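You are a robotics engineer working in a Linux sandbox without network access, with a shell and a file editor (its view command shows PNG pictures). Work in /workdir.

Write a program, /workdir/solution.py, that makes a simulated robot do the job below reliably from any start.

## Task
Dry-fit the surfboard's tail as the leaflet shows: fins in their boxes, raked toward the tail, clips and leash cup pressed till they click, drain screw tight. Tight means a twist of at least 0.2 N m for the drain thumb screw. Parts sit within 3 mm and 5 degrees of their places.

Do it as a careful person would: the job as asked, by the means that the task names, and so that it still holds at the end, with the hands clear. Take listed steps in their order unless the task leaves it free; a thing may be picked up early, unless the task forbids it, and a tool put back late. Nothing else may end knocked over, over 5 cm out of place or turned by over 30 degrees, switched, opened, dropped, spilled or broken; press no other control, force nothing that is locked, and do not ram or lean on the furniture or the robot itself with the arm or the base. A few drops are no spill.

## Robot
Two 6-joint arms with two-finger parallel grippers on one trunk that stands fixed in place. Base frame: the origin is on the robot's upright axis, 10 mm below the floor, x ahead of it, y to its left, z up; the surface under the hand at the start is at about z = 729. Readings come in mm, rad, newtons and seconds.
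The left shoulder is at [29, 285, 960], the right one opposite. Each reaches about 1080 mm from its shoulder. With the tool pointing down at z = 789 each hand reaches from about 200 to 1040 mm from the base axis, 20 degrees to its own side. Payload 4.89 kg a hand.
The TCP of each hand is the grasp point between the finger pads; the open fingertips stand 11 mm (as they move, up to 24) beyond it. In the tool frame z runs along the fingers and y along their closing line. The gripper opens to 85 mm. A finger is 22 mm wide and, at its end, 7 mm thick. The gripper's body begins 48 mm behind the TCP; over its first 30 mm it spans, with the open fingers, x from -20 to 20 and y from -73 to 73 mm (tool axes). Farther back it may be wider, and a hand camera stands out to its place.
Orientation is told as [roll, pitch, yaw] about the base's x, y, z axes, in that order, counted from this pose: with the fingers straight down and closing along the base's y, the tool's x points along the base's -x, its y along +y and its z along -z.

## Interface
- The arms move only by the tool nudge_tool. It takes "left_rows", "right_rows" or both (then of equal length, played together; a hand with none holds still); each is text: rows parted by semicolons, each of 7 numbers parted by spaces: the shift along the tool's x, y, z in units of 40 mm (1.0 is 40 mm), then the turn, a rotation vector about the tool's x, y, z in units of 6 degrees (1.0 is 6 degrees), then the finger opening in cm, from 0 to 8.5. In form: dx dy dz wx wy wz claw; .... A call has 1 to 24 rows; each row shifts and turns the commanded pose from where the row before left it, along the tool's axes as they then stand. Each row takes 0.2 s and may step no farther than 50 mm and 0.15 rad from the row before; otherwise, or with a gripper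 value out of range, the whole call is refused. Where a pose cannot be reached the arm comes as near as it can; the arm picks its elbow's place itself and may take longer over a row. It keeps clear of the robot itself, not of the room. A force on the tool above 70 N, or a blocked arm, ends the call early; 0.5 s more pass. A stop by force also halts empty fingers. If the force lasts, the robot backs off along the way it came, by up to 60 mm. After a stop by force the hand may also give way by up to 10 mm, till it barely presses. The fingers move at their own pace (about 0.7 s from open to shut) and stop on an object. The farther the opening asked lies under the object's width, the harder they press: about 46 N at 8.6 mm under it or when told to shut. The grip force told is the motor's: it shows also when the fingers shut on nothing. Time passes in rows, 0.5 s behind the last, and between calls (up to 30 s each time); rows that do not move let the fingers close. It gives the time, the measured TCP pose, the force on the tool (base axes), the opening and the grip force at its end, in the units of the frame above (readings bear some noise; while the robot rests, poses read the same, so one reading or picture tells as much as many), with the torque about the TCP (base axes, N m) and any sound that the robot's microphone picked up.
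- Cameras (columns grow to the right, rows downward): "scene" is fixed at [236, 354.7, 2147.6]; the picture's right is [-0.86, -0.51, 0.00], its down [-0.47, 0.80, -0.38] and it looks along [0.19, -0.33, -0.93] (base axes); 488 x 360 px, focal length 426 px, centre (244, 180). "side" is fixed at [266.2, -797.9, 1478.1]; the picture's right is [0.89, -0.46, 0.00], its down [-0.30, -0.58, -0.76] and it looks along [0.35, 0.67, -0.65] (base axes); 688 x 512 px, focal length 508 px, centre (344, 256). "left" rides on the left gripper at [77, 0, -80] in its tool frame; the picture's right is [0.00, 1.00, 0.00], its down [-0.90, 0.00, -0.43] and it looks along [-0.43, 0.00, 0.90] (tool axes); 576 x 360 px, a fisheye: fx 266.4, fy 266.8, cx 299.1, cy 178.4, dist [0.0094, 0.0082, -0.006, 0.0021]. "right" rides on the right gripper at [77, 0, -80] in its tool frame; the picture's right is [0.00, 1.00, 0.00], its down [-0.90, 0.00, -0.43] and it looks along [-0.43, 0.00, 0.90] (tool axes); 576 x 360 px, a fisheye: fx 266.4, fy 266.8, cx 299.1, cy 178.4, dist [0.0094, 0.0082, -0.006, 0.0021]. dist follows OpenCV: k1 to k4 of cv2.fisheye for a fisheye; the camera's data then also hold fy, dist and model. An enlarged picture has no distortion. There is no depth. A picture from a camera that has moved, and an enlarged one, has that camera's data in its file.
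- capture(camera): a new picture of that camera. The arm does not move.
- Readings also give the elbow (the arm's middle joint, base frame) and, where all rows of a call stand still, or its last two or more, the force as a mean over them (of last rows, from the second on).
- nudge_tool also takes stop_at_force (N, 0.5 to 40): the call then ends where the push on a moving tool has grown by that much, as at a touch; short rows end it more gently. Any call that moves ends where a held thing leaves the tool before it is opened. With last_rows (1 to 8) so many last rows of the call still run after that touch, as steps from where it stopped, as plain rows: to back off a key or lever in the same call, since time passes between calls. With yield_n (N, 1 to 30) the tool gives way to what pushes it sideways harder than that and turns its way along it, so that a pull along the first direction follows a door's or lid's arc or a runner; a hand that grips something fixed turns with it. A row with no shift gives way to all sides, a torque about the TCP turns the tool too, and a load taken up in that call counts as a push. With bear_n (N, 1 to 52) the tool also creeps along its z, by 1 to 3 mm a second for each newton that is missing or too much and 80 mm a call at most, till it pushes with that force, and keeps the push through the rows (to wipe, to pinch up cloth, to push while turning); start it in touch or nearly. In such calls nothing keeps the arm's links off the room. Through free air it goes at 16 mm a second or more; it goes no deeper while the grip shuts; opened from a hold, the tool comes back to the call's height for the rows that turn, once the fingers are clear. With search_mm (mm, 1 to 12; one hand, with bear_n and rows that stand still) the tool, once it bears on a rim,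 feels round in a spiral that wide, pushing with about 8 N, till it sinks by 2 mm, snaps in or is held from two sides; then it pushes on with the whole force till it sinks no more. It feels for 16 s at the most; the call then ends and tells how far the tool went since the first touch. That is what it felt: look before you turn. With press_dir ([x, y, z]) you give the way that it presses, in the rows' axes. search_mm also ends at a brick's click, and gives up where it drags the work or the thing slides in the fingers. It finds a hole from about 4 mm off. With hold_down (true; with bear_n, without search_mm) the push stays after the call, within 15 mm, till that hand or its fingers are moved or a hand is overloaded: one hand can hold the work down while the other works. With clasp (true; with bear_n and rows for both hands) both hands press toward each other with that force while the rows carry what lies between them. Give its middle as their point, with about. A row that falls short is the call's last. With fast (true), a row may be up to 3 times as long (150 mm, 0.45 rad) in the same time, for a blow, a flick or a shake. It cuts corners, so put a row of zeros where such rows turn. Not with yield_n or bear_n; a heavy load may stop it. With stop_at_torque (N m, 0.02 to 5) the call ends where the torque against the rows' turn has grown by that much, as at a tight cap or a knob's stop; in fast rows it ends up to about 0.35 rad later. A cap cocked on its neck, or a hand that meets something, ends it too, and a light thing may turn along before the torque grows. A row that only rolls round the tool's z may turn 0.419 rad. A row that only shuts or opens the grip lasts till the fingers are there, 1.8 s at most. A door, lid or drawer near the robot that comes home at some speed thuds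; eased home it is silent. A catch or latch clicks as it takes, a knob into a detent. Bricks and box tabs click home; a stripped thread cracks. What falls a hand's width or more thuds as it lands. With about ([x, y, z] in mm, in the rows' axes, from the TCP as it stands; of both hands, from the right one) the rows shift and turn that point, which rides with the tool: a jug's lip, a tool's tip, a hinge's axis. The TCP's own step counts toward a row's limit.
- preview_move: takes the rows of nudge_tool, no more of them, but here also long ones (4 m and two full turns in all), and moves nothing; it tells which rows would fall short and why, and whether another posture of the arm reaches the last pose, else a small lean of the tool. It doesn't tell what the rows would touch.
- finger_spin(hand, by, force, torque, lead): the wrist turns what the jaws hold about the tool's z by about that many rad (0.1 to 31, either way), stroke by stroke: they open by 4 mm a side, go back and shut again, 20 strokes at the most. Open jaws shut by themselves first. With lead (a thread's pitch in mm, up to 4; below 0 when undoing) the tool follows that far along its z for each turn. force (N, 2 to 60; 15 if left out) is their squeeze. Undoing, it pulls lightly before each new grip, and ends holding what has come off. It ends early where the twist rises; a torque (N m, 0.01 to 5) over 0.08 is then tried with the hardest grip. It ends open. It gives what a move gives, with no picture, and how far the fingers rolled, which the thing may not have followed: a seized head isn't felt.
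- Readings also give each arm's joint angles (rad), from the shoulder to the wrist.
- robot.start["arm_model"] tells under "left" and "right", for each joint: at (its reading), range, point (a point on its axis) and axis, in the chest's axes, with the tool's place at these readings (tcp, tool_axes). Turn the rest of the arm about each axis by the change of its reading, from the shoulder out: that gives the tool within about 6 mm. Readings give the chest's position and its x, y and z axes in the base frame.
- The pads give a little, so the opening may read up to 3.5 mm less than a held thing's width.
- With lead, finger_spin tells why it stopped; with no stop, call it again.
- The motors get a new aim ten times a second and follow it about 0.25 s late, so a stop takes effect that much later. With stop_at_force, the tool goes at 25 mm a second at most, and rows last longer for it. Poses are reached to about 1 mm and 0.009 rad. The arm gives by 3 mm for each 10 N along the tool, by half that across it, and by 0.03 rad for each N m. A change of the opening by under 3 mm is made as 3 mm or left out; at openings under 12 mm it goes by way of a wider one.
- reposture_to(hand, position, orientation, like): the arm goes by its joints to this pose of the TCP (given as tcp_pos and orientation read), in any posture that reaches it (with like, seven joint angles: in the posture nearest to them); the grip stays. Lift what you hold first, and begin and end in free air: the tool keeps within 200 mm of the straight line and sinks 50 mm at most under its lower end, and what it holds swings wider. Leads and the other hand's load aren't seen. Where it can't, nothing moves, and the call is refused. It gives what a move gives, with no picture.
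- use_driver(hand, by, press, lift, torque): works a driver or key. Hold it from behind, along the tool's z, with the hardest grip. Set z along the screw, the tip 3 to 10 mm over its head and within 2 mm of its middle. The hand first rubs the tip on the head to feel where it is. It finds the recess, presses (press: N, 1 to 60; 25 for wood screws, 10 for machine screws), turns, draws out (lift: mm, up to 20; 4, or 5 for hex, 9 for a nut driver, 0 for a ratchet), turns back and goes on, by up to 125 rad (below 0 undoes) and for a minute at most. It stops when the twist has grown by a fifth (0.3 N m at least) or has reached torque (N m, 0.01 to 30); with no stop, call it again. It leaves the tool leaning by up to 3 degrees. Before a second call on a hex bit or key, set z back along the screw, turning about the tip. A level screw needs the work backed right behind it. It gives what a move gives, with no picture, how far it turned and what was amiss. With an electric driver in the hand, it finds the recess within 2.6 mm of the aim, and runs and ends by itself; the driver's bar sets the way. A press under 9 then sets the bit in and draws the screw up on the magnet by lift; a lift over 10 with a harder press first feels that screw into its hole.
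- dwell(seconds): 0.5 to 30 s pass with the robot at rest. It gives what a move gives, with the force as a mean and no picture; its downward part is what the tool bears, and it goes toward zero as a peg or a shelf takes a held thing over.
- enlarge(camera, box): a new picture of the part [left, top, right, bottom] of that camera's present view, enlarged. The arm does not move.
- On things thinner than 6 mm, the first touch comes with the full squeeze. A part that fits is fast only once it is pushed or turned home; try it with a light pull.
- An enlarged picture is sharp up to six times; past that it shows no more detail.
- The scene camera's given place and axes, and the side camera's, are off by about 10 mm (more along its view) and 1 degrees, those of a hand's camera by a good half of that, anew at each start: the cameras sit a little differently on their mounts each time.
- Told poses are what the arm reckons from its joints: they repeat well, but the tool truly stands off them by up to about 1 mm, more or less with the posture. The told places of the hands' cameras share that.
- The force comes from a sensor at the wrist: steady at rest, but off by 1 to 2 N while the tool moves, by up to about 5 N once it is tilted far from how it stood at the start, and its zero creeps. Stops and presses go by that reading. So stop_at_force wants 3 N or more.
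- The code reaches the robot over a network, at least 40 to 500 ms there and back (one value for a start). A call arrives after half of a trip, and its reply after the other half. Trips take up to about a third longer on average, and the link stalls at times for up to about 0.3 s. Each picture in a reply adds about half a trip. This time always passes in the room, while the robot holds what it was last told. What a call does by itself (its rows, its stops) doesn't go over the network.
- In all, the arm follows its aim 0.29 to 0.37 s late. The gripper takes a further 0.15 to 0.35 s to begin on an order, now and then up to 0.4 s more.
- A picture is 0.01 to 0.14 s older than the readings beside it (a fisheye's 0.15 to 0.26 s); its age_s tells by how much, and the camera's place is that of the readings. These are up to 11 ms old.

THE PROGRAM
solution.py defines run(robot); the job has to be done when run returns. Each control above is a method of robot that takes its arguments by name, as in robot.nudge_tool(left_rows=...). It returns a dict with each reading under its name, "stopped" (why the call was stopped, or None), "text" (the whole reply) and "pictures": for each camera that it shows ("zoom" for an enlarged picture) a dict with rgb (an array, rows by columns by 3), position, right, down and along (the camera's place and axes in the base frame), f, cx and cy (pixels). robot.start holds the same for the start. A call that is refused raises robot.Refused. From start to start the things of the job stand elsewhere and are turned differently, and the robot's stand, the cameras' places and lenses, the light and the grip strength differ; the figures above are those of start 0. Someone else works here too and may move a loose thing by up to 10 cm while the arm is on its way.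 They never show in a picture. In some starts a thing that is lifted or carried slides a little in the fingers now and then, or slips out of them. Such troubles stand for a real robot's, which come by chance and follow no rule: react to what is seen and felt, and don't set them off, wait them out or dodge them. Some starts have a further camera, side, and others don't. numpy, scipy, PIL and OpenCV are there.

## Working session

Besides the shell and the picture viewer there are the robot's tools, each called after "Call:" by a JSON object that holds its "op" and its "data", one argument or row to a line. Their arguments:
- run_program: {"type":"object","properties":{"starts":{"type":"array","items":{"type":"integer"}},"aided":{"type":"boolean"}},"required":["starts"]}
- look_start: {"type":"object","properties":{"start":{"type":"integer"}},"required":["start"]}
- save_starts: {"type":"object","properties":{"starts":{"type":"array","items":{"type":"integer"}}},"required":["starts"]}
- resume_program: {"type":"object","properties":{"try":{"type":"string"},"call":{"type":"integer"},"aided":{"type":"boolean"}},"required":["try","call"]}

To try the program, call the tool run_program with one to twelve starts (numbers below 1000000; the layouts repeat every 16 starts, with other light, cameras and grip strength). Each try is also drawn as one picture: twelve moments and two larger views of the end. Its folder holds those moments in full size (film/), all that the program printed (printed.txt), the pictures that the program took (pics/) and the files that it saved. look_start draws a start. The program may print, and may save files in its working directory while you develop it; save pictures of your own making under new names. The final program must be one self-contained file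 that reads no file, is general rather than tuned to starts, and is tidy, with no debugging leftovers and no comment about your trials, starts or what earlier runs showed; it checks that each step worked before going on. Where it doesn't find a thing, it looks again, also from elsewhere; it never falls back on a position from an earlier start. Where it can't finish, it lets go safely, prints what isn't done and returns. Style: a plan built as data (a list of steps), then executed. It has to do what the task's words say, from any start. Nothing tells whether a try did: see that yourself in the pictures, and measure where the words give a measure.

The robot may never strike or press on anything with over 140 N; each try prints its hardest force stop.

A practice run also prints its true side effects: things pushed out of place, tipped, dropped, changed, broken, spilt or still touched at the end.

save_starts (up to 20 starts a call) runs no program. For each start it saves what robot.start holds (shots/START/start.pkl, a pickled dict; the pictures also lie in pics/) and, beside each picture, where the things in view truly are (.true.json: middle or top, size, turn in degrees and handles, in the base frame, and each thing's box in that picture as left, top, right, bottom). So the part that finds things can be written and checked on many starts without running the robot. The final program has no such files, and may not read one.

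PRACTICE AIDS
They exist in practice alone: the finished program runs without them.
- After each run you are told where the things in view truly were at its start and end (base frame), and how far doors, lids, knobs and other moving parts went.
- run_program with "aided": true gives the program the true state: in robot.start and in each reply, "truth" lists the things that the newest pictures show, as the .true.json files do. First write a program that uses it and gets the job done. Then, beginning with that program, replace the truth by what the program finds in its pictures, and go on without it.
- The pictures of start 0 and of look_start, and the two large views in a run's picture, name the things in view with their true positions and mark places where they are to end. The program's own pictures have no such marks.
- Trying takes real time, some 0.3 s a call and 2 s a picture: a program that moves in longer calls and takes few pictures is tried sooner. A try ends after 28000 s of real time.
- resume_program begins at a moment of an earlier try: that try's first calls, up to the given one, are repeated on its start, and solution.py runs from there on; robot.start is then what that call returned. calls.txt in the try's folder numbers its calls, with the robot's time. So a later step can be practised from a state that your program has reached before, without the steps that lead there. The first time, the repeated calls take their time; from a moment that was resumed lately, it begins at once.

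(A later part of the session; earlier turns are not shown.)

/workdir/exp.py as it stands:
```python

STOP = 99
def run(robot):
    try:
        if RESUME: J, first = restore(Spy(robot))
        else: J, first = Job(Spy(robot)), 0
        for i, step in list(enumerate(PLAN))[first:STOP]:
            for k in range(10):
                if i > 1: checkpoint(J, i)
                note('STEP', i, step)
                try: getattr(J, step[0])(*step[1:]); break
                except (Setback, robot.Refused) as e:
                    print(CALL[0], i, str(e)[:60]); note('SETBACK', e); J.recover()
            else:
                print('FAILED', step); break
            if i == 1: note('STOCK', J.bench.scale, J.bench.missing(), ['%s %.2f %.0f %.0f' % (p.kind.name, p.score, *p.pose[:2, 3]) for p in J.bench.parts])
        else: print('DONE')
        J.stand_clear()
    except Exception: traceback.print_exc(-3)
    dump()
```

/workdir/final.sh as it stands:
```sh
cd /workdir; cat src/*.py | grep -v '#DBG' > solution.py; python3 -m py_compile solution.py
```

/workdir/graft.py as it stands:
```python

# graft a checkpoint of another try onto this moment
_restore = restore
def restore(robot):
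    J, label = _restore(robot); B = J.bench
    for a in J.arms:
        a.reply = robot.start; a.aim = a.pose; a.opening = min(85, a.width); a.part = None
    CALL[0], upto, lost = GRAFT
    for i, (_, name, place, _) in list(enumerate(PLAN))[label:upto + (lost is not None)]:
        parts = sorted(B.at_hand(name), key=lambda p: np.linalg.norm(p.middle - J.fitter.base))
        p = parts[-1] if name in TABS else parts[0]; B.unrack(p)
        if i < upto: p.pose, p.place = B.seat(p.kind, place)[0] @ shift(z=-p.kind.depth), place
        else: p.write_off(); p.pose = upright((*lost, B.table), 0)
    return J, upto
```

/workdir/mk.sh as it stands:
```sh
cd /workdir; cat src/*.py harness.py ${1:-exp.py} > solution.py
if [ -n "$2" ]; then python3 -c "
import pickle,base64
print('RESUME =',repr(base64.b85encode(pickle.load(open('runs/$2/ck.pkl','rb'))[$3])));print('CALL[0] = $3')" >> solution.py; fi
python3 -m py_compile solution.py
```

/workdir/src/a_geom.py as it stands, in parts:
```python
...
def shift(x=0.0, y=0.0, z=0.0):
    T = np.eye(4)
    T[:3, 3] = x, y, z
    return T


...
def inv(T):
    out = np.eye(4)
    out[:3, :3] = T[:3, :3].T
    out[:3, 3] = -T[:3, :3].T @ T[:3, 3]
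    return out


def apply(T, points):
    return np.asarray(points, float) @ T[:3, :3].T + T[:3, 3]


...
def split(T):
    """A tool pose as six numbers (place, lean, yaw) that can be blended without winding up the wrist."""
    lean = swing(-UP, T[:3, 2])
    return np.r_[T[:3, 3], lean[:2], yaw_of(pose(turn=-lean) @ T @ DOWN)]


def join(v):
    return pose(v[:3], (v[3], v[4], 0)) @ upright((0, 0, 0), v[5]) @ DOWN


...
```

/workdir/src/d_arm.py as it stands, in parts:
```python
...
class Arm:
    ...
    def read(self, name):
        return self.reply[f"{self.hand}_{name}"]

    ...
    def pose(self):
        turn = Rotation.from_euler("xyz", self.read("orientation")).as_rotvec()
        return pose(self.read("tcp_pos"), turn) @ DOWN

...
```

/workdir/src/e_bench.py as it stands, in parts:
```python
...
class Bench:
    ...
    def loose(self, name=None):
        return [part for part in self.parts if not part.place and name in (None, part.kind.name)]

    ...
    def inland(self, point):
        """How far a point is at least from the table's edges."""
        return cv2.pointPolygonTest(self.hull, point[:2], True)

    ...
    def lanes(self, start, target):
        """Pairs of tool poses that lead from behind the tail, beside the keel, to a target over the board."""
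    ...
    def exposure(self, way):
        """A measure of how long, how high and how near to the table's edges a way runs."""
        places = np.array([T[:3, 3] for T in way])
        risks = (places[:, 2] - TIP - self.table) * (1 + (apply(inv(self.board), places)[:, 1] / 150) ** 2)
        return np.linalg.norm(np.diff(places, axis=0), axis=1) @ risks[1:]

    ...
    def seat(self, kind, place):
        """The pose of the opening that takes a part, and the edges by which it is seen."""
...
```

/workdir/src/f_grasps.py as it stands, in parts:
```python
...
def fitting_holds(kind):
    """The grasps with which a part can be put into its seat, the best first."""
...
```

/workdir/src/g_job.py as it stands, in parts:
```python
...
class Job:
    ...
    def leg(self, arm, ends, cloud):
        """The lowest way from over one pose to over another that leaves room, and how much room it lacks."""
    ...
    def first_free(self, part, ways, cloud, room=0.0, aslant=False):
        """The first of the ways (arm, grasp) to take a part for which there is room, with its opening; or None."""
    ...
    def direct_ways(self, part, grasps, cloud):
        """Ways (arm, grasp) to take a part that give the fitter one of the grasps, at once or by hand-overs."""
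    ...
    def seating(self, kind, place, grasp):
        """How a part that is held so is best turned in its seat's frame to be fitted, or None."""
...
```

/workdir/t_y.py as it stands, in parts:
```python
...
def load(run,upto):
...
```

```bash
cd /workdir && (cat exp.py graft.py; echo "STOP=20; GRAFT=(1088,18,(618,-102))") > d3.py; sh mk.sh d3.py 069_start163 53; cat show.py | head -30
```

```text
exec(open('/workdir/dev.py').read())
import sys,re,os
def scale_of(run): return float([l for l in open(f'/workdir/runs/{run}/log.txt') if 'STOCK' in l][0].split()[2])
def zooms(run):
    fs=sorted(glob.glob(f'/workdir/runs/{run}/pics/*_zoom.png'),key=lambda f:int(f.split('/')[-1].split('_')[0]))
    calls=[int(re.match(r'\s*(\d+)',l).group(1)) for l in open(f'/workdir/runs/{run}/calls.txt') if 'enlarge' in l]
    calls=calls[len(calls)-len(fs):] if len(fs)<len(calls) else calls
    last=max(int(l.split()[0]) for l in open(f'/workdir/runs/{run}/log.txt') if l[:1].isdigit())
    off=int(open(f'/workdir/runs/{run}/calls.txt').read().split('\n')[-2].split()[0])-last
    return dict(zip([c-off for c in calls],fs))
def shot_of(run,r,Z=None):
    sh=Shot(loadpic((Z or zooms(run))[r['call']]),np.eye(4)); sh.eye=r['eye']; return sh
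def picture(run,c,size=400,last=1):
    R=pickle.load(open(f'/workdir/runs/{run}/rec.pkl','rb')); Z=zooms(run)
    im=loadpic(Z[c])['rgb'].copy(); txt=f'{run} {c}'
    rs=[r for r in R if r['call']==c]
    for r in sorted(rs,key=lambda r:r['q'])[-last:]:
        sh=shot_of(run,r,Z); e=r['edges'][r['vis'],:3]
        if len(e):
            draw(im,sh,apply(rs[0]['guess'],rs[0]['edges'][rs[0]['vis'],:3]),(0,255,255)); draw(im,sh,apply(r['T'],e),(255,0,255))
        txt+=' q%.2f'%r['q']
    im=cv2.resize(im,(size,size),interpolation=cv2.INTER_AREA); cv2.putText(im,txt[:40],(3,14),0,.5,(255,0,255)); return im
import zlib,io
class _U(pickle.Unpickler):
    def find_class(self,m,n):
        return globals()[n] if n in ('Job','Arm','Shot','Bench','Part','Kind','Solid') else super().find_class(m,n)
def ckpts(run): return pickle.load(open(f'/workdir/runs/{run}/ck.pkl','rb'))
def job_at(run,call=None):
    C=ckpts(run); return _U(io.BytesIO(zlib.decompress(C[call or min(C)]))).load()[0]
if __name__=='__main__' and sys.argv[0].endswith('show.py'):
```

Call:
{"op": "resume_program", "data": {
  "try": "068_start163",
  "call": 1088
}}

```text
start 163: the program ran to its end; ended at 3534 s after 116 calls; force stops 0; side effects: none; picture: runs/072_start163/film.png
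truly, at the start (base frame, mm): long fin box middle [724.0, 12.0, 724.0], turned -91.0 degrees; keel fin middle [852.0, -210.0, 810.0], turned 101.0 degrees; short fin box middle [563.0, 4.0, 724.0], turned -79.0 degrees; small side fin middle [641.0, -250.0, 780.0], turned 101.0 degrees; short fin box middle [837.0, 15.0, 724.0], turned -81.0 degrees; small side fin middle [694.0, -240.0, 780.0], turned 101.0 degrees; medium fin box middle [785.0, 25.0, 724.0], turned -83.0 degrees; large side fin middle [747.0, -231.0, 790.0], turned 101.0 degrees; medium fin box middle [660.0, -30.0, 724.0], turned -85.0 degrees; large side fin middle [800.0, -221.0, 790.0], turned 101.0 degrees; drain collar middle [458.0, 240.0, 724.0], turned -69.0 degrees; lock clip middle [523.0, -268.0, 734.0], turned -82.0 degrees; lock clip middle [516.0, -216.0, 734.0], turned -82.0 degrees; lock clip middle [508.0, -165.0, 734.0], turned -82.0 degrees; lock clip middle [500.0, -114.0, 734.0], turned -82.0 degrees; lock clip middle [493.0, -63.0, 734.0], turned -82.0 degrees
truly, at the end (base frame, mm): long fin box middle [640.0, 341.0, 786.0], turned -84.0 degrees; keel fin middle [643.0, 313.0, 869.0], turned 96.0 degrees; short fin box middle [529.0, 313.0, 786.0], turned -84.0 degrees; small side fin middle [532.0, 284.0, 839.0], turned 96.0 degrees; short fin box middle [754.0, 338.0, 786.0], turned -84.0 degrees; small side fin middle [757.0, 310.0, 839.0], turned 96.0 degrees; medium fin box middle [793.0, 503.0, 786.0], turned -84.0 degrees; large side fin middle [458.0, 436.0, 849.0], turned 97.0 degrees; medium fin box middle [454.0, 466.0, 786.0], turned -84.0 degrees; large side fin middle [797.0, 473.0, 849.0], turned 97.0 degrees; lock clip middle [632.0, 414.0, 800.0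], turned 97.0 degrees; lock clip middle [749.0, 385.0, 800.0], turned -84.0 degrees; lock clip middle [523.0, 360.0, 800.0], turned -84.0 degrees; lock clip middle [787.0, 561.0, 800.0], turned -83.0 degrees; lock clip middle [448.0, 523.0, 800.0], turned -84.0 degrees; leash cup middle [657.0, 192.0, 786.0], turned -84.0 degrees
DONE
```

```bash
cd /workdir && grep -v "   \. \|fit " runs/072_start163/log.txt | cut -c1-150 | head -40; cat > t_z.py <<'EOF'
exec(open('/workdir/t_y.py').read().split("if __name__=='__main__' and")[0])
J,B=load('069_start163',7)
arm=J.fitter
for name,place in (('collar','drain'),('cup','leash'),('screw','drain'),('clip','front left'),('clip','rear right')):
    p=B.loose(name)[0]; kind=p.kind
    if name=='screw': c,=B.loose('collar'); c.pose,c.place=B.seat(c.kind,'drain')[0]@shift(z=-c.kind.depth),'drain'
    grasps=[g for g in fitting_holds(kind) if J.seating(kind,place,g) is not None]
    cloud=B.cloud(p)
    _,g,op=J.first_free(p,J.direct_ways(p,grasps,cloud),cloud)
    arm.part,arm.grasp=p,g; arm.aim=shift(z=15)@p.pose@g; arm.opening=0
    arm.reply=dict(arm.reply); arm.reply['left_width']=22
    target=B.seat(kind,place)[0]@shift(0,0,60)@J.seating(kind,place,g)@g
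    print(name,apply(inv(B.board),p.middle).round(),'inland',B.inland(p.middle))
    for lane in [[],*B.lanes(arm.aim,target)]:
        stops=[arm.aim,*lane,target]
        ways,lacks=zip(*(J.leg(arm,e,cloud) for e in zip(stops,stops[1:])))
        way=sum(ways,[])
        print(' lack %.0f expo %.0f'%(max(lacks),B.exposure(way)/1000),' '.join('(%.0f %.0f %.0f)'%(*apply(inv(B.board),(T@inv(g))[:3,3])[:2],(T@inv(g))[2,3]-B.table) for w in ways for T in (w[0],w[-1])))
EOF
python3 t_z.py
```

```text
1088 CHECKPOINT 18
1088 STEP 18 ('fit', 'clip', 'rear right', 'click')
1088 > seek clip [618.00 -102.00 711.53 | 0 0 0] rear right
1094 SEEK clip 0.85 [676.86 -31.85 720.21 | 1492 616 613] 0.89
1094 > pick clip [676.86 -31.85 720.21 | 1492 616 613] left [-17.46 17.65 12.56 | 1483 610 610] 33.12489569941194 False
1099 LOOK 1.00 [-0.24 -0.00 0.18 | 0 7 -0]
1104 > set_down left 
1104 DOWN 1 True [655.10 -77.93 746.48 | -912 2202 381]
1109 > seek clip [677.25 -74.46 728.73 | -1757 727 1761] rear right
1118 SEEK clip 0.92 [677.05 -73.79 729.15 | -1772 732 1762] 0.91
1118 > pick clip [677.05 -73.79 729.15 | -1772 732 1762] right [-15.73 -0.00 35.43 | 0 2621 0] 24.543141201258887 False
1121 LOOK 0.89 [0.36 0.22 -0.25 | 1 -0 -4]
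1125 > set_down right 
1125 DOWN 0 True [630.01 -67.92 746.88 | 0 2621 -0]
1130 > seek clip [645.79 -67.47 712.91 | -0 4 2] rear right
1136 SEEK clip 0.86 [647.33 -67.59 712.15 | -0 1 -0] 0.96
1136 > pick clip [647.33 -67.59 712.15 | -0 1 -0] left [8.23 -0.00 40.41 | -0 -2792 -0] 24.54314120125889 False
1141 LOOK 0.98 [0.02 -0.13 -0.36 | -0 0 -0]
1148 GAUGE 0.71 [-0.19 -0.93 -1.27 | 3 -1 1]
1149 HAND 0.70 [-0.55 -0.46 2.42 | 1 -38 0]
1149 > insert rear right
1150 ROUTES 0/121/123 0/148/143 0/91/72 100/115/103
1154 HAND 0.99 [0.01 0.36 -0.74 | -2 42 -4]
1155 SEAT 0.99 [0.41 0.55 0.02 | -0 0 1] lean 0.00
1162 SUNK 10.3 of 10.3
1168 PROUD 1.3
1170 PROUD -0.4
1172 CHECKPOINT 19
1172 STEP 19 ('fit', 'clip', 'middle', 'click')
1172 > pick clip [522.20 -268.39 721.28 | 1 -2 1716] left [-8.23 0.00 40.41 | 3094 -0 547] 24.543141201258887 False
1175 LOOK 0.98 [0.30 -1.02 -0.33 | 0 -1 2]
1179 > insert middle
1179 ROUTES 0/257/138 0/189/138 100/128/58 0/179/118
1183 HAND 0.99 [-0.24 0.05 0.25 | 1 19 -3]
1184 SEAT 0.99 [0.79 0.59 0.10 | -0 -0 -0] lean 0.00
1192 SUNK 10.3 of 10.3
1199 PROUD 1.0
1201 PROUD -0.3
collar [-80. 193. -71.] inland 45.1789721895912
 lack 0 expo 73 (-80 193 115) (186 -0 143)
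cup [-172.  161.  -70.] inland 72.77355149222235
 lack 0 expo 30 (-172 161 95) (-150 -0 143)
screw [-328.  194.  -61.] inland 33.46367877096788
 lack 0 expo 105 (-328 194 83) (186 -0 147)
 lack 0 expo 115 (-328 194 103) (-224 -59 103) (-224 -59 103) (186 -59 103) (186 -59 103) (186 -0 147)
 lack 0 expo 111 (-328 194 83) (-236 -59 83) (-236 -59 103) (174 -59 103) (174 -59 103) (186 -0 147)
 lack 0 expo 116 (-328 194 103) (-224 -71 103) (-224 -71 103) (186 -71 103) (186 -71 103) (186 -0 147)
clip [-489.  189.  -60.] inland 29.76030115532779
 lack 0 expo 193 (-489 189 45) (202 171 147)
 lack 0 expo 153 (-489 189 105) (-222 65 105) (-222 65 105) (202 65 105) (202 65 105) (202 171 147)
 lack 0 expo 143 (-489 189 85) (-230 73 85) (-230 73 105) (194 73 105) (194 73 105) (202 171 147)
 lack 100 expo 144 (-489 189 85) (-230 57 85) (-230 57 105) (194 55 105) (194 55 105) (202 171 147)
clip [-489.  189.  -60.] inland 29.76030115532779
 lack 0 expo 93 (-489 189 45) (32 -114 147)
 lack 0 expo 111 (-489 189 105) (-222 -65 105) (-222 -65 105) (32 -65 105) (32 -65 105) (32 -114 147)
 lack 0 expo 103 (-489 189 85) (-230 -57 85) (-230 -57 105) (24 -57 105) (24 -57 105) (32 -114 147)
 lack 100 expo 103 (-489 189 85) (-230 -73 85) (-230 -73 105) (24 -73 105) (24 -73 105) (32 -114 147)
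```

```bash
cd /workdir && sh final.sh && awk 'length>120' solution.py; grep -n "DBG\|note(" solution.py; cp -r src bak/src_1030; cp solution.py bak/final_1030.py
```

```text
(no output)
```

Call:
{"op": "run_program", "data": {
  "starts": [169,170,171,172,173,174,175,176,177,178,179,180]
}}

```text
start 169: the program ran to its end; ended at 1614 s after 648 calls; force stops 0; side effects: none; picture: runs/073_start169/film.png
truly, at the start (base frame, mm): long fin box middle [723.0, -133.0, 725.0], turned -87.0 degrees; keel fin middle [834.0, -375.0, 811.0], turned 83.0 degrees; short fin box middle [600.0, -156.0, 725.0], turned -94.0 degrees; small side fin middle [620.0, -348.0, 781.0], turned 83.0 degrees; short fin box middle [851.0, -106.0, 725.0], turned -104.0 degrees; small side fin middle [673.0, -355.0, 781.0], turned 83.0 degrees; medium fin box middle [784.0, -108.0, 725.0], turned -90.0 degrees; large side fin middle [727.0, -363.0, 791.0], turned 83.0 degrees; medium fin box middle [658.0, -88.0, 725.0], turned -98.0 degrees; large side fin middle [780.0, -370.0, 791.0], turned 83.0 degrees; drain collar middle [531.0, 16.0, 725.0], turned -125.0 degrees; lock clip middle [495.0, -418.0, 735.0], turned -96.0 degrees; lock clip middle [501.0, -367.0, 735.0], turned -96.0 degrees; lock clip middle [507.0, -316.0, 735.0], turned -96.0 degrees; lock clip middle [512.0, -264.0, 735.0], turned -96.0 degrees; lock clip middle [518.0, -213.0, 735.0], turned -96.0 degrees
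truly, at the end (base frame, mm): long fin box middle [695.0, 216.0, 787.0], turned -93.0 degrees; keel fin middle [693.0, 188.0, 870.0], turned 87.0 degrees; short fin box middle [580.0, 206.0, 787.0], turned -93.0 degrees; small side fin middle [579.0, 177.0, 840.0], turned 87.0 degrees; short fin box middle [808.0, 195.0, 787.0], turned 87.0 degrees; small side fin middle [807.0, 166.0, 840.0], turned 87.0 degrees; medium fin box middle [872.0, 353.0, 787.0], turned -93.0 degrees; large side fin middle [530.0, 338.0, 850.0], turned 87.0 degrees; medium fin box middle [531.0, 368.0, 787.0], turned -93.0 degrees; large side fin middle [871.0, 322.0, 850.0], turned 87.0 degrees; drain collar middle [704.0, 402.0, 787.0], turned 146.0 degrees; lock clip middle [698.0, 289.0, 801.0], turned -93.0 degrees; lock clip middle [810.0, 242.0, 801.0], turned 87.0 degrees; lock clip middle [583.0, 253.0, 801.0], turned 88.0 degrees; lock clip middle [875.0, 410.0, 801.0], turned -93.0 degrees; lock clip middle [534.0, 426.0, 801.0], turned -93.0 degrees
the tail is fitted

start 170: the program ran to its end; ended at 2256 s after 810 calls; force stops 0; side effects: none; picture: runs/073_start170/film.png
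truly, at the start (base frame, mm): long fin box middle [721.0, -88.0, 727.0], turned -95.0 degrees; keel fin middle [756.0, -442.0, 814.0], turned 68.0 degrees; short fin box middle [583.0, -153.0, 727.0], turned -100.0 degrees; small side fin middle [554.0, -363.0, 784.0], turned 68.0 degrees; short fin box middle [826.0, -186.0, 727.0], turned -96.0 degrees; small side fin middle [605.0, -383.0, 784.0], turned 68.0 degrees; medium fin box middle [770.0, -163.0, 727.0], turned -95.0 degrees; large side fin middle [655.0, -404.0, 794.0], turned 68.0 degrees; medium fin box middle [647.0, -160.0, 727.0], turned -106.0 degrees; large side fin middle [705.0, -424.0, 794.0], turned 68.0 degrees; drain collar middle [483.0, -5.0, 727.0], turned -93.0 degrees; lock clip middle [456.0, -384.0, 737.0], turned -103.0 degrees; lock clip middle [467.0, -333.0, 737.0], turned -103.0 degrees; lock clip middle [479.0, -282.0, 737.0], turned -103.0 degrees; lock clip middle [490.0, -231.0, 737.0], turned -103.0 degrees; lock clip middle [502.0, -180.0, 737.0], turned -103.0 degrees
truly, at the end (base frame, mm): long fin box middle [712.0, 169.0, 790.0], turned -99.0 degrees; keel fin middle [708.0, 141.0, 874.0], turned 81.0 degrees; short fin box middle [596.0, 171.0, 790.0], turned -99.0 degrees; small side fin middle [592.0, 142.0, 843.0], turned 81.0 degrees; short fin box middle [824.0, 135.0, 790.0], turned -99.0 degrees; small side fin middle [819.0, 107.0, 843.0], turned 81.0 degrees; medium fin box middle [905.0, 286.0, 790.0], turned -99.0 degrees; large side fin middle [560.0, 309.0, 854.0], turned 81.0 degrees; medium fin box middle [565.0, 339.0, 790.0], turned -99.0 degrees; large side fin middle [901.0, 256.0, 854.0], turned 81.0 degrees; drain collar middle [741.0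, 354.0, 790.0], turned -122.0 degrees; lock clip middle [724.0, 241.0, 804.0], turned -99.0 degrees; lock clip middle [831.0, 183.0, 804.0], turned 81.0 degrees; lock clip middle [604.0, 218.0, 804.0], turned -99.0 degrees; lock clip middle [914.0, 344.0, 804.0], turned -99.0 degrees; lock clip middle [574.0, 397.0, 804.0], turned -99.0 degrees
setback: the fingers met something on their way to the short box
setback: the left arm was held up: stopped in row 17 (left hand): the held thing left the tool; the commanded pose is now the measured one
setback: the left arm was held up: stopped in row 14 (left hand): the held thing left the tool; the commanded pose is now the measured one
the tail is fitted

start 171: the program ran to its end; ended at 1598 s after 630 calls; force stops 0; side effects: none; picture: runs/073_start171/film.png
truly, at the start (base frame, mm): long fin box middle [719.0, 121.0, 737.0], turned -71.0 degrees; keel fin middle [852.0, -140.0, 817.0], turned 103.0 degrees; short fin box middle [590.0, 88.0, 737.0], turned -85.0 degrees; small side fin middle [656.0, -186.0, 789.0], turned 103.0 degrees; short fin box middle [841.0, 86.0, 737.0], turned -76.0 degrees; small side fin middle [705.0, -175.0, 789.0], turned 103.0 degrees; medium fin box middle [786.0, 90.0, 737.0], turned -81.0 degrees; large side fin middle [755.0, -164.0, 799.0], turned 103.0 degrees; medium fin box middle [654.0, 79.0, 737.0], turned -82.0 degrees; large side fin middle [804.0, -153.0, 799.0], turned 103.0 degrees; drain collar middle [560.0, 195.0, 737.0], turned -60.0 degrees; lock clip middle [527.0, -211.0, 746.0], turned -92.0 degrees; lock clip middle [528.0, -163.0, 746.0], turned -92.0 degrees; lock clip middle [529.0, -114.0, 746.0], turned -92.0 degrees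; lock clip middle [531.0, -66.0, 746.0], turned -92.0 degrees; lock clip middle [532.0, -18.0, 746.0], turned -92.0 degrees
truly, at the end (base frame, mm): long fin box middle [601.0, 409.0, 795.0], turned -77.0 degrees; keel fin middle [607.0, 383.0, 872.0], turned 103.0 degrees; short fin box middle [501.0, 370.0, 795.0], turned -76.0 degrees; small side fin middle [507.0, 343.0, 844.0], turned 103.0 degrees; short fin box middle [708.0, 419.0, 795.0], turned -76.0 degrees; small side fin middle [714.0, 393.0, 844.0], turned 103.0 degrees; medium fin box middle [724.0, 578.0, 795.0], turned -76.0 degrees; large side fin middle [421.0, 476.0, 854.0], turned 104.0 degrees; medium fin box middle [414.0, 503.0, 795.0], turned -76.0 degrees; large side fin middle [731.0, 550.0, 854.0], turned 104.0 degrees; drain collar middle [560.0, 578.0, 795.0], turned 16.0 degrees; lock clip middle [584.0, 476.0, 808.0], turned 103.0 degrees; lock clip middle [697.0, 463.0, 808.0], turned -76.0 degrees; lock clip middle [490.0, 413.0, 808.0], turned -76.0 degrees; lock clip middle [711.0, 631.0, 808.0], turned -76.0 degrees; lock clip middle [401.0, 556.0, 808.0], turned -76.0 degrees
the tail is fitted

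start 172: the program ran to its end; ended at 1514 s after 641 calls; force stops 0; side effects: none; picture: runs/073_start172/film.png
truly, at the start (base frame, mm): long fin box middle [743.0, 114.0, 722.0], turned -82.0 degrees; keel fin middle [926.0, -148.0, 805.0], turned 93.0 degrees; short fin box middle [594.0, 131.0, 722.0], turned -70.0 degrees; small side fin middle [720.0, -161.0, 776.0], turned 93.0 degrees; short fin box middle [874.0, 117.0, 722.0], turned -78.0 degrees; small side fin middle [772.0, -158.0, 776.0], turned 93.0 degrees; medium fin box middle [796.0, 167.0, 722.0], turned -68.0 degrees; large side fin middle [823.0, -156.0, 786.0], turned 93.0 degrees; medium fin box middle [680.0, 84.0, 722.0], turned -82.0 degrees; large side fin middle [875.0, -153.0, 786.0], turned 93.0 degrees; drain collar middle [424.0, 284.0, 722.0], turned -62.0 degrees; lock clip middle [551.0, -207.0, 732.0], turned -86.0 degrees; lock clip middle [547.0, -158.0, 732.0], turned -86.0 degrees; lock clip middle [544.0, -108.0, 732.0], turned -86.0 degrees; lock clip middle [541.0, -59.0, 732.0], turned -86.0 degrees; lock clip middle [537.0, -9.0, 732.0], turned -86.0 degrees
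truly, at the end (base frame, mm): long fin box middle [632.0, 422.0, 782.0], turned -77.0 degrees; keel fin middle [638.0, 395.0, 862.0], turned 103.0 degrees; short fin box middle [529.0, 383.0, 782.0], turned -77.0 degrees; small side fin middle [535.0, 356.0, 833.0], turned 103.0 degrees; short fin box middle [742.0, 431.0, 782.0], turned -77.0 degrees; small side fin middle [749.0, 404.0, 833.0], turned 103.0 degrees; medium fin box middle [762.0, 594.0, 782.0], turned -77.0 degrees; large side fin middle [448.0, 492.0, 843.0], turned 103.0 degrees; medium fin box middle [442.0, 521.0, 782.0], turned -77.0 degrees; large side fin middle [768.0, 565.0, 843.0], turned 103.0 degrees; drain collar middle [593.0, 596.0, 782.0], turned -80.0 degrees; lock clip middle [616.0, 490.0, 796.0], turned 103.0 degrees; lock clip middle [732.0, 476.0, 796.0], turned -77.0 degrees; lock clip middle [519.0, 427.0, 796.0], turned -77.0 degrees; lock clip middle [749.0, 648.0, 796.0], turned -77.0 degrees; lock clip middle [429.0, 575.0, 796.0], turned -77.0 degrees
the tail is fitted

start 173: the program ran to its end; ended at 1851 s after 691 calls; force stops 0; side effects: none; picture: runs/073_start173/film.png
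truly, at the start (base frame, mm): long fin box middle [720.0, -236.0, 741.0], turned -96.0 degrees; keel fin middle [749.0, -545.0, 825.0], turned 57.0 degrees; short fin box middle [593.0, -199.0, 741.0], turned -101.0 degrees; small side fin middle [575.0, -430.0, 796.0], turned 57.0 degrees; short fin box middle [831.0, -274.0, 741.0], turned -101.0 degrees; small side fin middle [619.0, -459.0, 796.0], turned 57.0 degrees; medium fin box middle [780.0, -244.0, 741.0], turned -100.0 degrees; large side fin middle [661.0, -489.0, 806.0], turned 57.0 degrees; medium fin box middle [637.0, -244.0, 741.0], turned -103.0 degrees; large side fin middle [705.0, -518.0, 806.0], turned 57.0 degrees; drain collar middle [553.0, -50.0, 741.0], turned -133.0 degrees; lock clip middle [462.0, -499.0, 751.0], turned -101.0 degrees; lock clip middle [472.0, -450.0, 751.0], turned -101.0 degrees; lock clip middle [482.0, -401.0, 751.0], turned -101.0 degrees; lock clip middle [492.0, -352.0, 751.0], turned -101.0 degrees; lock clip middle [502.0, -303.0, 751.0], turned -101.0 degrees
truly, at the end (base frame, mm): long fin box middle [741.0, 95.0, 801.0], turned -102.0 degrees; keel fin middle [736.0, 68.0, 882.0], turned 78.0 degrees; short fin box middle [630.0, 103.0, 801.0], turned -102.0 degrees; small side fin middle [624.0, 75.0, 853.0], turned 78.0 degrees; short fin box middle [846.0, 57.0, 801.0], turned -102.0 degrees; small side fin middle [840.0, 30.0, 853.0], turned 78.0 degrees; medium fin box middle [932.0, 198.0, 801.0], turned 78.0 degrees; large side fin middle [602.0, 238.0, 863.0], turned 78.0 degrees; medium fin box middle [608.0, 266.0, 801.0], turned -102.0 degrees; large side fin middle [926.0, 169.0, 863.0], turned 78.0 degrees; drain collar middle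 [778.0, 271.0, 801.0], turned 129.0 degrees; lock clip middle [755.0, 164.0, 815.0], turned -102.0 degrees; lock clip middle [855.0, 102.0, 815.0], turned 78.0 degrees; lock clip middle [639.0, 148.0, 815.0], turned 78.0 degrees; lock clip middle [943.0, 253.0, 815.0], turned 78.0 degrees; lock clip middle [619.0, 321.0, 815.0], turned 79.0 degrees
the tail is fitted

start 174: the program ran to its end; ended at 1451 s after 622 calls; force stops 0; side effects: none; picture: runs/073_start174/film.png
truly, at the start (base frame, mm): long fin box middle [697.0, 139.0, 731.0], turned -76.0 degrees; keel fin middle [894.0, -117.0, 813.0], turned 95.0 degrees; short fin box middle [596.0, 74.0, 731.0], turned -77.0 degrees; small side fin middle [689.0, -135.0, 784.0], turned 95.0 degrees; short fin box middle [824.0, 124.0, 731.0], turned -81.0 degrees; small side fin middle [740.0, -131.0, 784.0], turned 95.0 degrees; medium fin box middle [764.0, 151.0, 731.0], turned -81.0 degrees; large side fin middle [792.0, -128.0, 794.0], turned 95.0 degrees; medium fin box middle [643.0, 95.0, 731.0], turned -73.0 degrees; large side fin middle [843.0, -123.0, 794.0], turned 95.0 degrees; drain collar middle [462.0, 172.0, 731.0], turned -93.0 degrees; lock clip middle [518.0, -195.0, 740.0], turned -92.0 degrees; lock clip middle [520.0, -146.0, 740.0], turned -92.0 degrees; lock clip middle [522.0, -96.0, 740.0], turned -92.0 degrees; lock clip middle [524.0, -47.0, 740.0], turned -92.0 degrees; lock clip middle [526.0, 2.0, 740.0], turned -92.0 degrees
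truly, at the end (base frame, mm): long fin box middle [602.0, 414.0, 790.0], turned -78.0 degrees; keel fin middle [608.0, 388.0, 869.0], turned 102.0 degrees; short fin box middle [499.0, 376.0, 790.0], turned -77.0 degrees; small side fin middle [505.0, 349.0, 841.0], turned 103.0 degrees; short fin box middle [711.0, 423.0, 790.0], turned -77.0 degrees; small side fin middle [717.0, 397.0, 841.0], turned 102.0 degrees; medium fin box middle [731.0, 585.0, 790.0], turned -77.0 degrees; large side fin middle [419.0, 486.0, 851.0], turned 103.0 degrees; medium fin box middle [412.0, 514.0, 790.0], turned -77.0 degrees; large side fin middle [737.0, 557.0, 851.0], turned 103.0 degrees; drain collar middle [563.0, 587.0, 790.0], turned -79.0 degrees; lock clip middle [587.0, 482.0, 804.0], turned 102.0 degrees; lock clip middle [701.0, 467.0, 804.0], turned -77.0 degrees; lock clip middle [489.0, 420.0, 804.0], turned -77.0 degrees; lock clip middle [719.0, 638.0, 804.0], turned -77.0 degrees; lock clip middle [401.0, 568.0, 804.0], turned -78.0 degrees
the tail is fitted

start 175: the program ran to its end; ended at 1737 s after 700 calls; force stops 1, the hardest at 92 N; side effects: none; picture: runs/073_start175/film.png
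truly, at the start (base frame, mm): long fin box middle [827.0, -16.0, 736.0], turned -91.0 degrees; keel fin middle [849.0, -339.0, 814.0], turned 96.0 degrees; short fin box middle [657.0, -19.0, 736.0], turned -112.0 degrees; small side fin middle [655.0, -361.0, 787.0], turned 96.0 degrees; short fin box middle [934.0, -16.0, 736.0], turned -97.0 degrees; small side fin middle [704.0, -356.0, 787.0], turned 96.0 degrees; medium fin box middle [871.0, -97.0, 736.0], turned -99.0 degrees; large side fin middle [752.0, -352.0, 796.0], turned 96.0 degrees; medium fin box middle [756.0, -64.0, 736.0], turned -96.0 degrees; large side fin middle [801.0, -346.0, 796.0], turned 96.0 degrees; drain collar middle [632.0, 191.0, 736.0], turned -127.0 degrees; lock clip middle [527.0, -350.0, 745.0], turned -100.0 degrees; lock clip middle [535.0, -304.0, 745.0], turned -100.0 degrees; lock clip middle [543.0, -258.0, 745.0], turned -100.0 degrees; lock clip middle [551.0, -212.0, 745.0], turned -100.0 degrees; lock clip middle [560.0, -165.0, 745.0], turned -100.0 degrees
truly, at the end (base frame, mm): long fin box middle [819.0, 262.0, 792.0], turned -98.0 degrees; keel fin middle [816.0, 237.0, 867.0], turned 83.0 degrees; short fin box middle [715.0, 262.0, 792.0], turned -98.0 degrees; small side fin middle [711.0, 236.0, 840.0], turned 82.0 degrees; short fin box middle [919.0, 235.0, 792.0], turned -98.0 degrees; small side fin middle [915.0, 209.0, 840.0], turned 82.0 degrees; medium fin box middle [990.0, 372.0, 792.0], turned 82.0 degrees; large side fin middle [680.0, 385.0, 850.0], turned 83.0 degrees; medium fin box middle [684.0, 413.0, 792.0], turned -98.0 degrees; large side fin middle [986.0, 345.0, 850.0], turned 83.0 degrees; drain collar middle [841.0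, 430.0, 792.0], turned 171.0 degrees; lock clip middle [828.0, 328.0, 805.0], turned -97.0 degrees; lock clip middle [925.0, 277.0, 805.0], turned 82.0 degrees; lock clip middle [721.0, 305.0, 805.0], turned -98.0 degrees; lock clip middle [997.0, 424.0, 805.0], turned -97.0 degrees; lock clip middle [690.0, 465.0, 805.0], turned -98.0 degrees
the tail is fitted

start 176: the program ran to its end; ended at 1538 s after 658 calls; force stops 0; side effects: none; picture: runs/073_start176/film.png
truly, at the start (base frame, mm): long fin box middle [717.0, -176.0, 742.0], turned -99.0 degrees; keel fin middle [767.0, -476.0, 829.0], turned 71.0 degrees; short fin box middle [582.0, -120.0, 742.0], turned -104.0 degrees; small side fin middle [563.0, -405.0, 799.0], turned 71.0 degrees; short fin box middle [836.0, -208.0, 742.0], turned -103.0 degrees; small side fin middle [614.0, -423.0, 799.0], turned 71.0 degrees; medium fin box middle [777.0, -218.0, 742.0], turned -95.0 degrees; large side fin middle [665.0, -442.0, 809.0], turned 71.0 degrees; medium fin box middle [652.0, -201.0, 742.0], turned -106.0 degrees; large side fin middle [716.0, -460.0, 809.0], turned 71.0 degrees; drain collar middle [534.0, -110.0, 742.0], turned -125.0 degrees; lock clip middle [412.0, -450.0, 752.0], turned -99.0 degrees; lock clip middle [421.0, -399.0, 752.0], turned -99.0 degrees; lock clip middle [429.0, -347.0, 752.0], turned -99.0 degrees; lock clip middle [437.0, -296.0, 752.0], turned -99.0 degrees; lock clip middle [445.0, -244.0, 752.0], turned -99.0 degrees
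truly, at the end (base frame, mm): long fin box middle [728.0, 117.0, 804.0], turned -101.0 degrees; keel fin middle [722.0, 89.0, 888.0], turned 79.0 degrees; short fin box middle [612.0, 123.0, 804.0], turned -101.0 degrees; small side fin middle [606.0, 94.0, 858.0], turned 79.0 degrees; short fin box middle [837.0, 79.0, 804.0], turned -101.0 degrees; small side fin middle [832.0, 50.0, 858.0], turned 79.0 degrees; medium fin box middle [925.0, 226.0, 804.0], turned 79.0 degrees; large side fin middle [582.0, 263.0, 868.0], turned 79.0 degrees; medium fin box middle [588.0, 293.0, 804.0], turned -101.0 degrees; large side fin middle [919.0, 196.0, 868.0], turned 79.0 degrees; drain collar middle [765.0, 300.0, 804.0], turned -108.0 degrees; lock clip middle [742.0, 189.0, 819.0], turned -101.0 degrees; lock clip middle [847.0, 126.0, 819.0], turned 78.0 degrees; lock clip middle [622.0, 170.0, 819.0], turned 79.0 degrees; lock clip middle [936.0, 283.0, 819.0], turned -101.0 degrees; lock clip middle [599.0, 350.0, 819.0], turned -101.0 degrees
the tail is fitted

start 177: the program ran to its end; ended at 1494 s after 610 calls; force stops 0; side effects: none; picture: runs/073_start177/film.png
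truly, at the start (base frame, mm): long fin box middle [738.0, -63.0, 722.0], turned -93.0 degrees; keel fin middle [871.0, -329.0, 804.0], turned 104.0 degrees; short fin box middle [614.0, -121.0, 722.0], turned -94.0 degrees; small side fin middle [673.0, -378.0, 776.0], turned 104.0 degrees; short fin box middle [849.0, -85.0, 722.0], turned -86.0 degrees; small side fin middle [722.0, -366.0, 776.0], turned 104.0 degrees; medium fin box middle [791.0, -50.0, 722.0], turned -91.0 degrees; large side fin middle [772.0, -355.0, 786.0], turned 104.0 degrees; medium fin box middle [681.0, -20.0, 722.0], turned -98.0 degrees; large side fin middle [821.0, -343.0, 786.0], turned 104.0 degrees; drain collar middle [599.0, 6.0, 722.0], turned -61.0 degrees; lock clip middle [487.0, -374.0, 732.0], turned -98.0 degrees; lock clip middle [493.0, -326.0, 732.0], turned -98.0 degrees; lock clip middle [499.0, -277.0, 732.0], turned -98.0 degrees; lock clip middle [506.0, -228.0, 732.0], turned -98.0 degrees; lock clip middle [512.0, -180.0, 732.0], turned -98.0 degrees
truly, at the end (base frame, mm): long fin box middle [689.0, 234.0, 781.0], turned -91.0 degrees; keel fin middle [688.0, 206.0, 860.0], turned 89.0 degrees; short fin box middle [581.0, 220.0, 781.0], turned -91.0 degrees; small side fin middle [580.0, 192.0, 832.0], turned 89.0 degrees; short fin box middle [796.0, 217.0, 781.0], turned -91.0 degrees; small side fin middle [796.0, 189.0, 832.0], turned 89.0 degrees; medium fin box middle [853.0, 368.0, 781.0], turned -91.0 degrees; large side fin middle [528.0, 344.0, 842.0], turned 89.0 degrees; medium fin box middle [529.0, 374.0, 781.0], turned -91.0 degrees; large side fin middle [852.0, 339.0, 842.0], turned 89.0 degrees; drain collar middle [691.0, 410.0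, 781.0], turned -2.0 degrees; lock clip middle [690.0, 303.0, 795.0], turned -91.0 degrees; lock clip middle [797.0, 262.0, 795.0], turned 89.0 degrees; lock clip middle [581.0, 265.0, 795.0], turned -91.0 degrees; lock clip middle [853.0, 423.0, 795.0], turned -91.0 degrees; lock clip middle [530.0, 428.0, 795.0], turned -91.0 degrees
the tail is fitted

start 178: the program ran to its end; ended at 1577 s after 629 calls; force stops 0; side effects: none; picture: runs/073_start178/film.png
truly, at the start (base frame, mm): long fin box middle [860.0, -38.0, 739.0], turned -90.0 degrees; keel fin middle [999.0, -284.0, 820.0], turned 89.0 degrees; short fin box middle [716.0, 65.0, 739.0], turned -99.0 degrees; small side fin middle [799.0, -281.0, 792.0], turned 89.0 degrees; short fin box middle [980.0, 17.0, 739.0], turned -93.0 degrees; small side fin middle [849.0, -282.0, 792.0], turned 89.0 degrees; medium fin box middle [913.0, -16.0, 739.0], turned -88.0 degrees; large side fin middle [899.0, -284.0, 801.0], turned 89.0 degrees; medium fin box middle [804.0, -46.0, 739.0], turned -80.0 degrees; large side fin middle [949.0, -285.0, 801.0], turned 89.0 degrees; drain collar middle [592.0, 107.0, 739.0], turned -93.0 degrees; lock clip middle [639.0, -347.0, 749.0], turned -97.0 degrees; lock clip middle [645.0, -299.0, 749.0], turned -97.0 degrees; lock clip middle [651.0, -251.0, 749.0], turned -97.0 degrees; lock clip middle [658.0, -204.0, 749.0], turned -97.0 degrees; lock clip middle [664.0, -156.0, 749.0], turned -97.0 degrees
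truly, at the end (base frame, mm): long fin box middle [784.0, 312.0, 797.0], turned -85.0 degrees; keel fin middle [786.0, 286.0, 874.0], turned 95.0 degrees; short fin box middle [680.0, 290.0, 797.0], turned -85.0 degrees; small side fin middle [682.0, 263.0, 847.0], turned 95.0 degrees; short fin box middle [890.0, 306.0, 797.0], turned -85.0 degrees; small side fin middle [893.0, 279.0, 847.0], turned 94.0 degrees; medium fin box middle [932.0, 460.0, 797.0], turned -85.0 degrees; large side fin middle [618.0, 405.0, 856.0], turned 95.0 degrees; medium fin box middle [615.0, 433.0, 797.0], turned -85.0 degrees; large side fin middle [934.0, 432.0, 856.0], turned 95.0 degrees; drain collar middle [770.0, 485.0, 797.0], turned -77.0 degrees; lock clip middle [778.0, 380.0, 810.0], turned -86.0 degrees; lock clip middle [887.0, 351.0, 810.0], turned 95.0 degrees; lock clip middle [676.0, 333.0, 810.0], turned 95.0 degrees; lock clip middle [927.0, 513.0, 810.0], turned -85.0 degrees; lock clip middle [610.0, 487.0, 810.0], turned -85.0 degrees
the tail is fitted

start 179: the program ran to its end; ended at 1408 s after 607 calls; force stops 0; side effects: none; picture: runs/073_start179/film.png
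truly, at the start (base frame, mm): long fin box middle [724.0, 12.0, 724.0], turned -91.0 degrees; keel fin middle [852.0, -210.0, 810.0], turned 101.0 degrees; short fin box middle [563.0, 4.0, 724.0], turned -79.0 degrees; small side fin middle [641.0, -250.0, 780.0], turned 101.0 degrees; short fin box middle [837.0, 15.0, 724.0], turned -81.0 degrees; small side fin middle [694.0, -240.0, 780.0], turned 101.0 degrees; medium fin box middle [785.0, 25.0, 724.0], turned -83.0 degrees; large side fin middle [747.0, -231.0, 790.0], turned 101.0 degrees; medium fin box middle [660.0, -30.0, 724.0], turned -85.0 degrees; large side fin middle [800.0, -221.0, 790.0], turned 101.0 degrees; drain collar middle [458.0, 240.0, 724.0], turned -69.0 degrees; lock clip middle [523.0, -268.0, 734.0], turned -82.0 degrees; lock clip middle [516.0, -216.0, 734.0], turned -82.0 degrees; lock clip middle [508.0, -165.0, 734.0], turned -82.0 degrees; lock clip middle [500.0, -114.0, 734.0], turned -82.0 degrees; lock clip middle [493.0, -63.0, 734.0], turned -82.0 degrees
truly, at the end (base frame, mm): long fin box middle [640.0, 341.0, 786.0], turned -84.0 degrees; keel fin middle [643.0, 313.0, 869.0], turned 96.0 degrees; short fin box middle [529.0, 313.0, 786.0], turned -84.0 degrees; small side fin middle [532.0, 284.0, 839.0], turned 96.0 degrees; short fin box middle [755.0, 338.0, 786.0], turned -84.0 degrees; small side fin middle [758.0, 310.0, 839.0], turned 96.0 degrees; medium fin box middle [793.0, 504.0, 786.0], turned -84.0 degrees; large side fin middle [458.0, 436.0, 849.0], turned 97.0 degrees; medium fin box middle [454.0, 466.0, 786.0], turned -84.0 degrees; large side fin middle [796.0, 474.0, 849.0], turned 96.0 degrees; drain collar middle [619.0, 526.0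, 786.0], turned 36.0 degrees; lock clip middle [632.0, 414.0, 800.0], turned 96.0 degrees; lock clip middle [749.0, 385.0, 800.0], turned -84.0 degrees; lock clip middle [523.0, 360.0, 800.0], turned -84.0 degrees; lock clip middle [787.0, 561.0, 800.0], turned -84.0 degrees; lock clip middle [448.0, 523.0, 800.0], turned -84.0 degrees
the tail is fitted

start 180: the program ran to its end; ended at 1743 s after 653 calls; force stops 0; side effects: none; picture: runs/073_start180/film.png
truly, at the start (base frame, mm): long fin box middle [741.0, 55.0, 732.0], turned -78.0 degrees; keel fin middle [828.0, -173.0, 811.0], turned 110.0 degrees; short fin box middle [584.0, -9.0, 732.0], turned -82.0 degrees; small side fin middle [643.0, -240.0, 783.0], turned 110.0 degrees; short fin box middle [857.0, 41.0, 732.0], turned -100.0 degrees; small side fin middle [689.0, -224.0, 783.0], turned 110.0 degrees; medium fin box middle [795.0, 47.0, 732.0], turned -83.0 degrees; large side fin middle [736.0, -208.0, 793.0], turned 110.0 degrees; medium fin box middle [659.0, 66.0, 732.0], turned -74.0 degrees; large side fin middle [782.0, -191.0, 793.0], turned 110.0 degrees; drain collar middle [491.0, 236.0, 732.0], turned -56.0 degrees; lock clip middle [517.0, -217.0, 741.0], turned -91.0 degrees; lock clip middle [517.0, -169.0, 741.0], turned -91.0 degrees; lock clip middle [518.0, -122.0, 741.0], turned -91.0 degrees; lock clip middle [518.0, -75.0, 741.0], turned -91.0 degrees; lock clip middle [519.0, -27.0, 741.0], turned -91.0 degrees
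truly, at the end (base frame, mm): long fin box middle [648.0, 364.0, 789.0], turned -83.0 degrees; keel fin middle [651.0, 338.0, 865.0], turned 97.0 degrees; short fin box middle [546.0, 337.0, 789.0], turned -83.0 degrees; small side fin middle [550.0, 310.0, 837.0], turned 97.0 degrees; short fin box middle [753.0, 363.0, 789.0], turned -83.0 degrees; small side fin middle [757.0, 336.0, 837.0], turned 97.0 degrees; medium fin box middle [786.0, 515.0, 789.0], turned -83.0 degrees; large side fin middle [480.0, 448.0, 847.0], turned 97.0 degrees; medium fin box middle [477.0, 476.0, 789.0], turned -83.0 degrees; large side fin middle [790.0, 487.0, 847.0], turned 97.0 degrees; drain collar middle [627.0, 532.0, 789.0], turned 42.0 degrees; lock clip middle [640.0, 430.0, 802.0], turned 97.0 degrees; lock clip middle [748.0, 406.0, 802.0], turned -83.0 degrees; lock clip middle [541.0, 380.0, 802.0], turned -83.0 degrees; lock clip middle [780.0, 567.0, 802.0], turned -83.0 degrees; lock clip middle [470.0, 528.0, 802.0], turned -83.0 degrees
the tail is fitted
```

```bash
cd /workdir; grep -v "nudge_tool$\|enlarge$" runs/073_start175/calls.txt | cut -c1-200 | head; cat runs/073_start175/printed.txt; ls runs/073_start175 runs/073_start175/film; ls runs/073_start175/pics | wc -l;  ls runs/073_start175/pics | head; cat pp.py lg.sh
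```

```text
344 829.2 s finger_spin
345 877.3 s finger_spin
the tail is fitted
runs/073_start175:
calls.txt
film
film.png
pics
printed.txt
solution.py

runs/073_start175/film:
00_0s.png
01_40s.png
02_91s.png
03_147s.png
04_262s.png
05_383s.png
06_587s.png
07_877s.png
08_1079s.png
09_1260s.png
10_1554s.png
11_1737s.png
234
000_left.json
000_left.png
000_right.json
000_right.png
000_scene.json
000_scene.png
000_side.json
000_side.png
004_zoom.json
004_zoom.png
exec(open('/workdir/show.py').read().split("if __name__")[0])
ims=[]
for a in sys.argv[1:]:
    if '_' in a:
        fs=sorted(glob.glob(f'/workdir/runs/{a}/pics/*_zoom.png'),key=lambda f:int(f.split('/')[-1].split('_')[0]))
        calls=[int(l.split()[0]) for l in open(f'/workdir/runs/{a}/calls.txt') if 'enlarge' in l]
    else:
        lo,hi=map(int,a.split('-'))
        for c,f in zip(calls,fs):
            if lo<=c<=hi:
                im=cv2.resize(loadpic(f)['rgb'],(160,160),interpolation=cv2.INTER_AREA); cv2.putText(im,str(c),(3,14),0,.5,(255,0,255)); ims.append(im)
grid(ims,8,'/workdir/v/m.png')
#!/bin/sh
# lg.sh run from to
awk -v a=$2 -v b=$3 '$1+0>=a && $1+0<=b' /workdir/runs/$1/log.txt | grep -v -e CHECKPOINT -e genexpr | sed 's/  */ /g; s/ \. nudge//; s/t=[0-9]* //' | cut -c1-${4:-130}
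```

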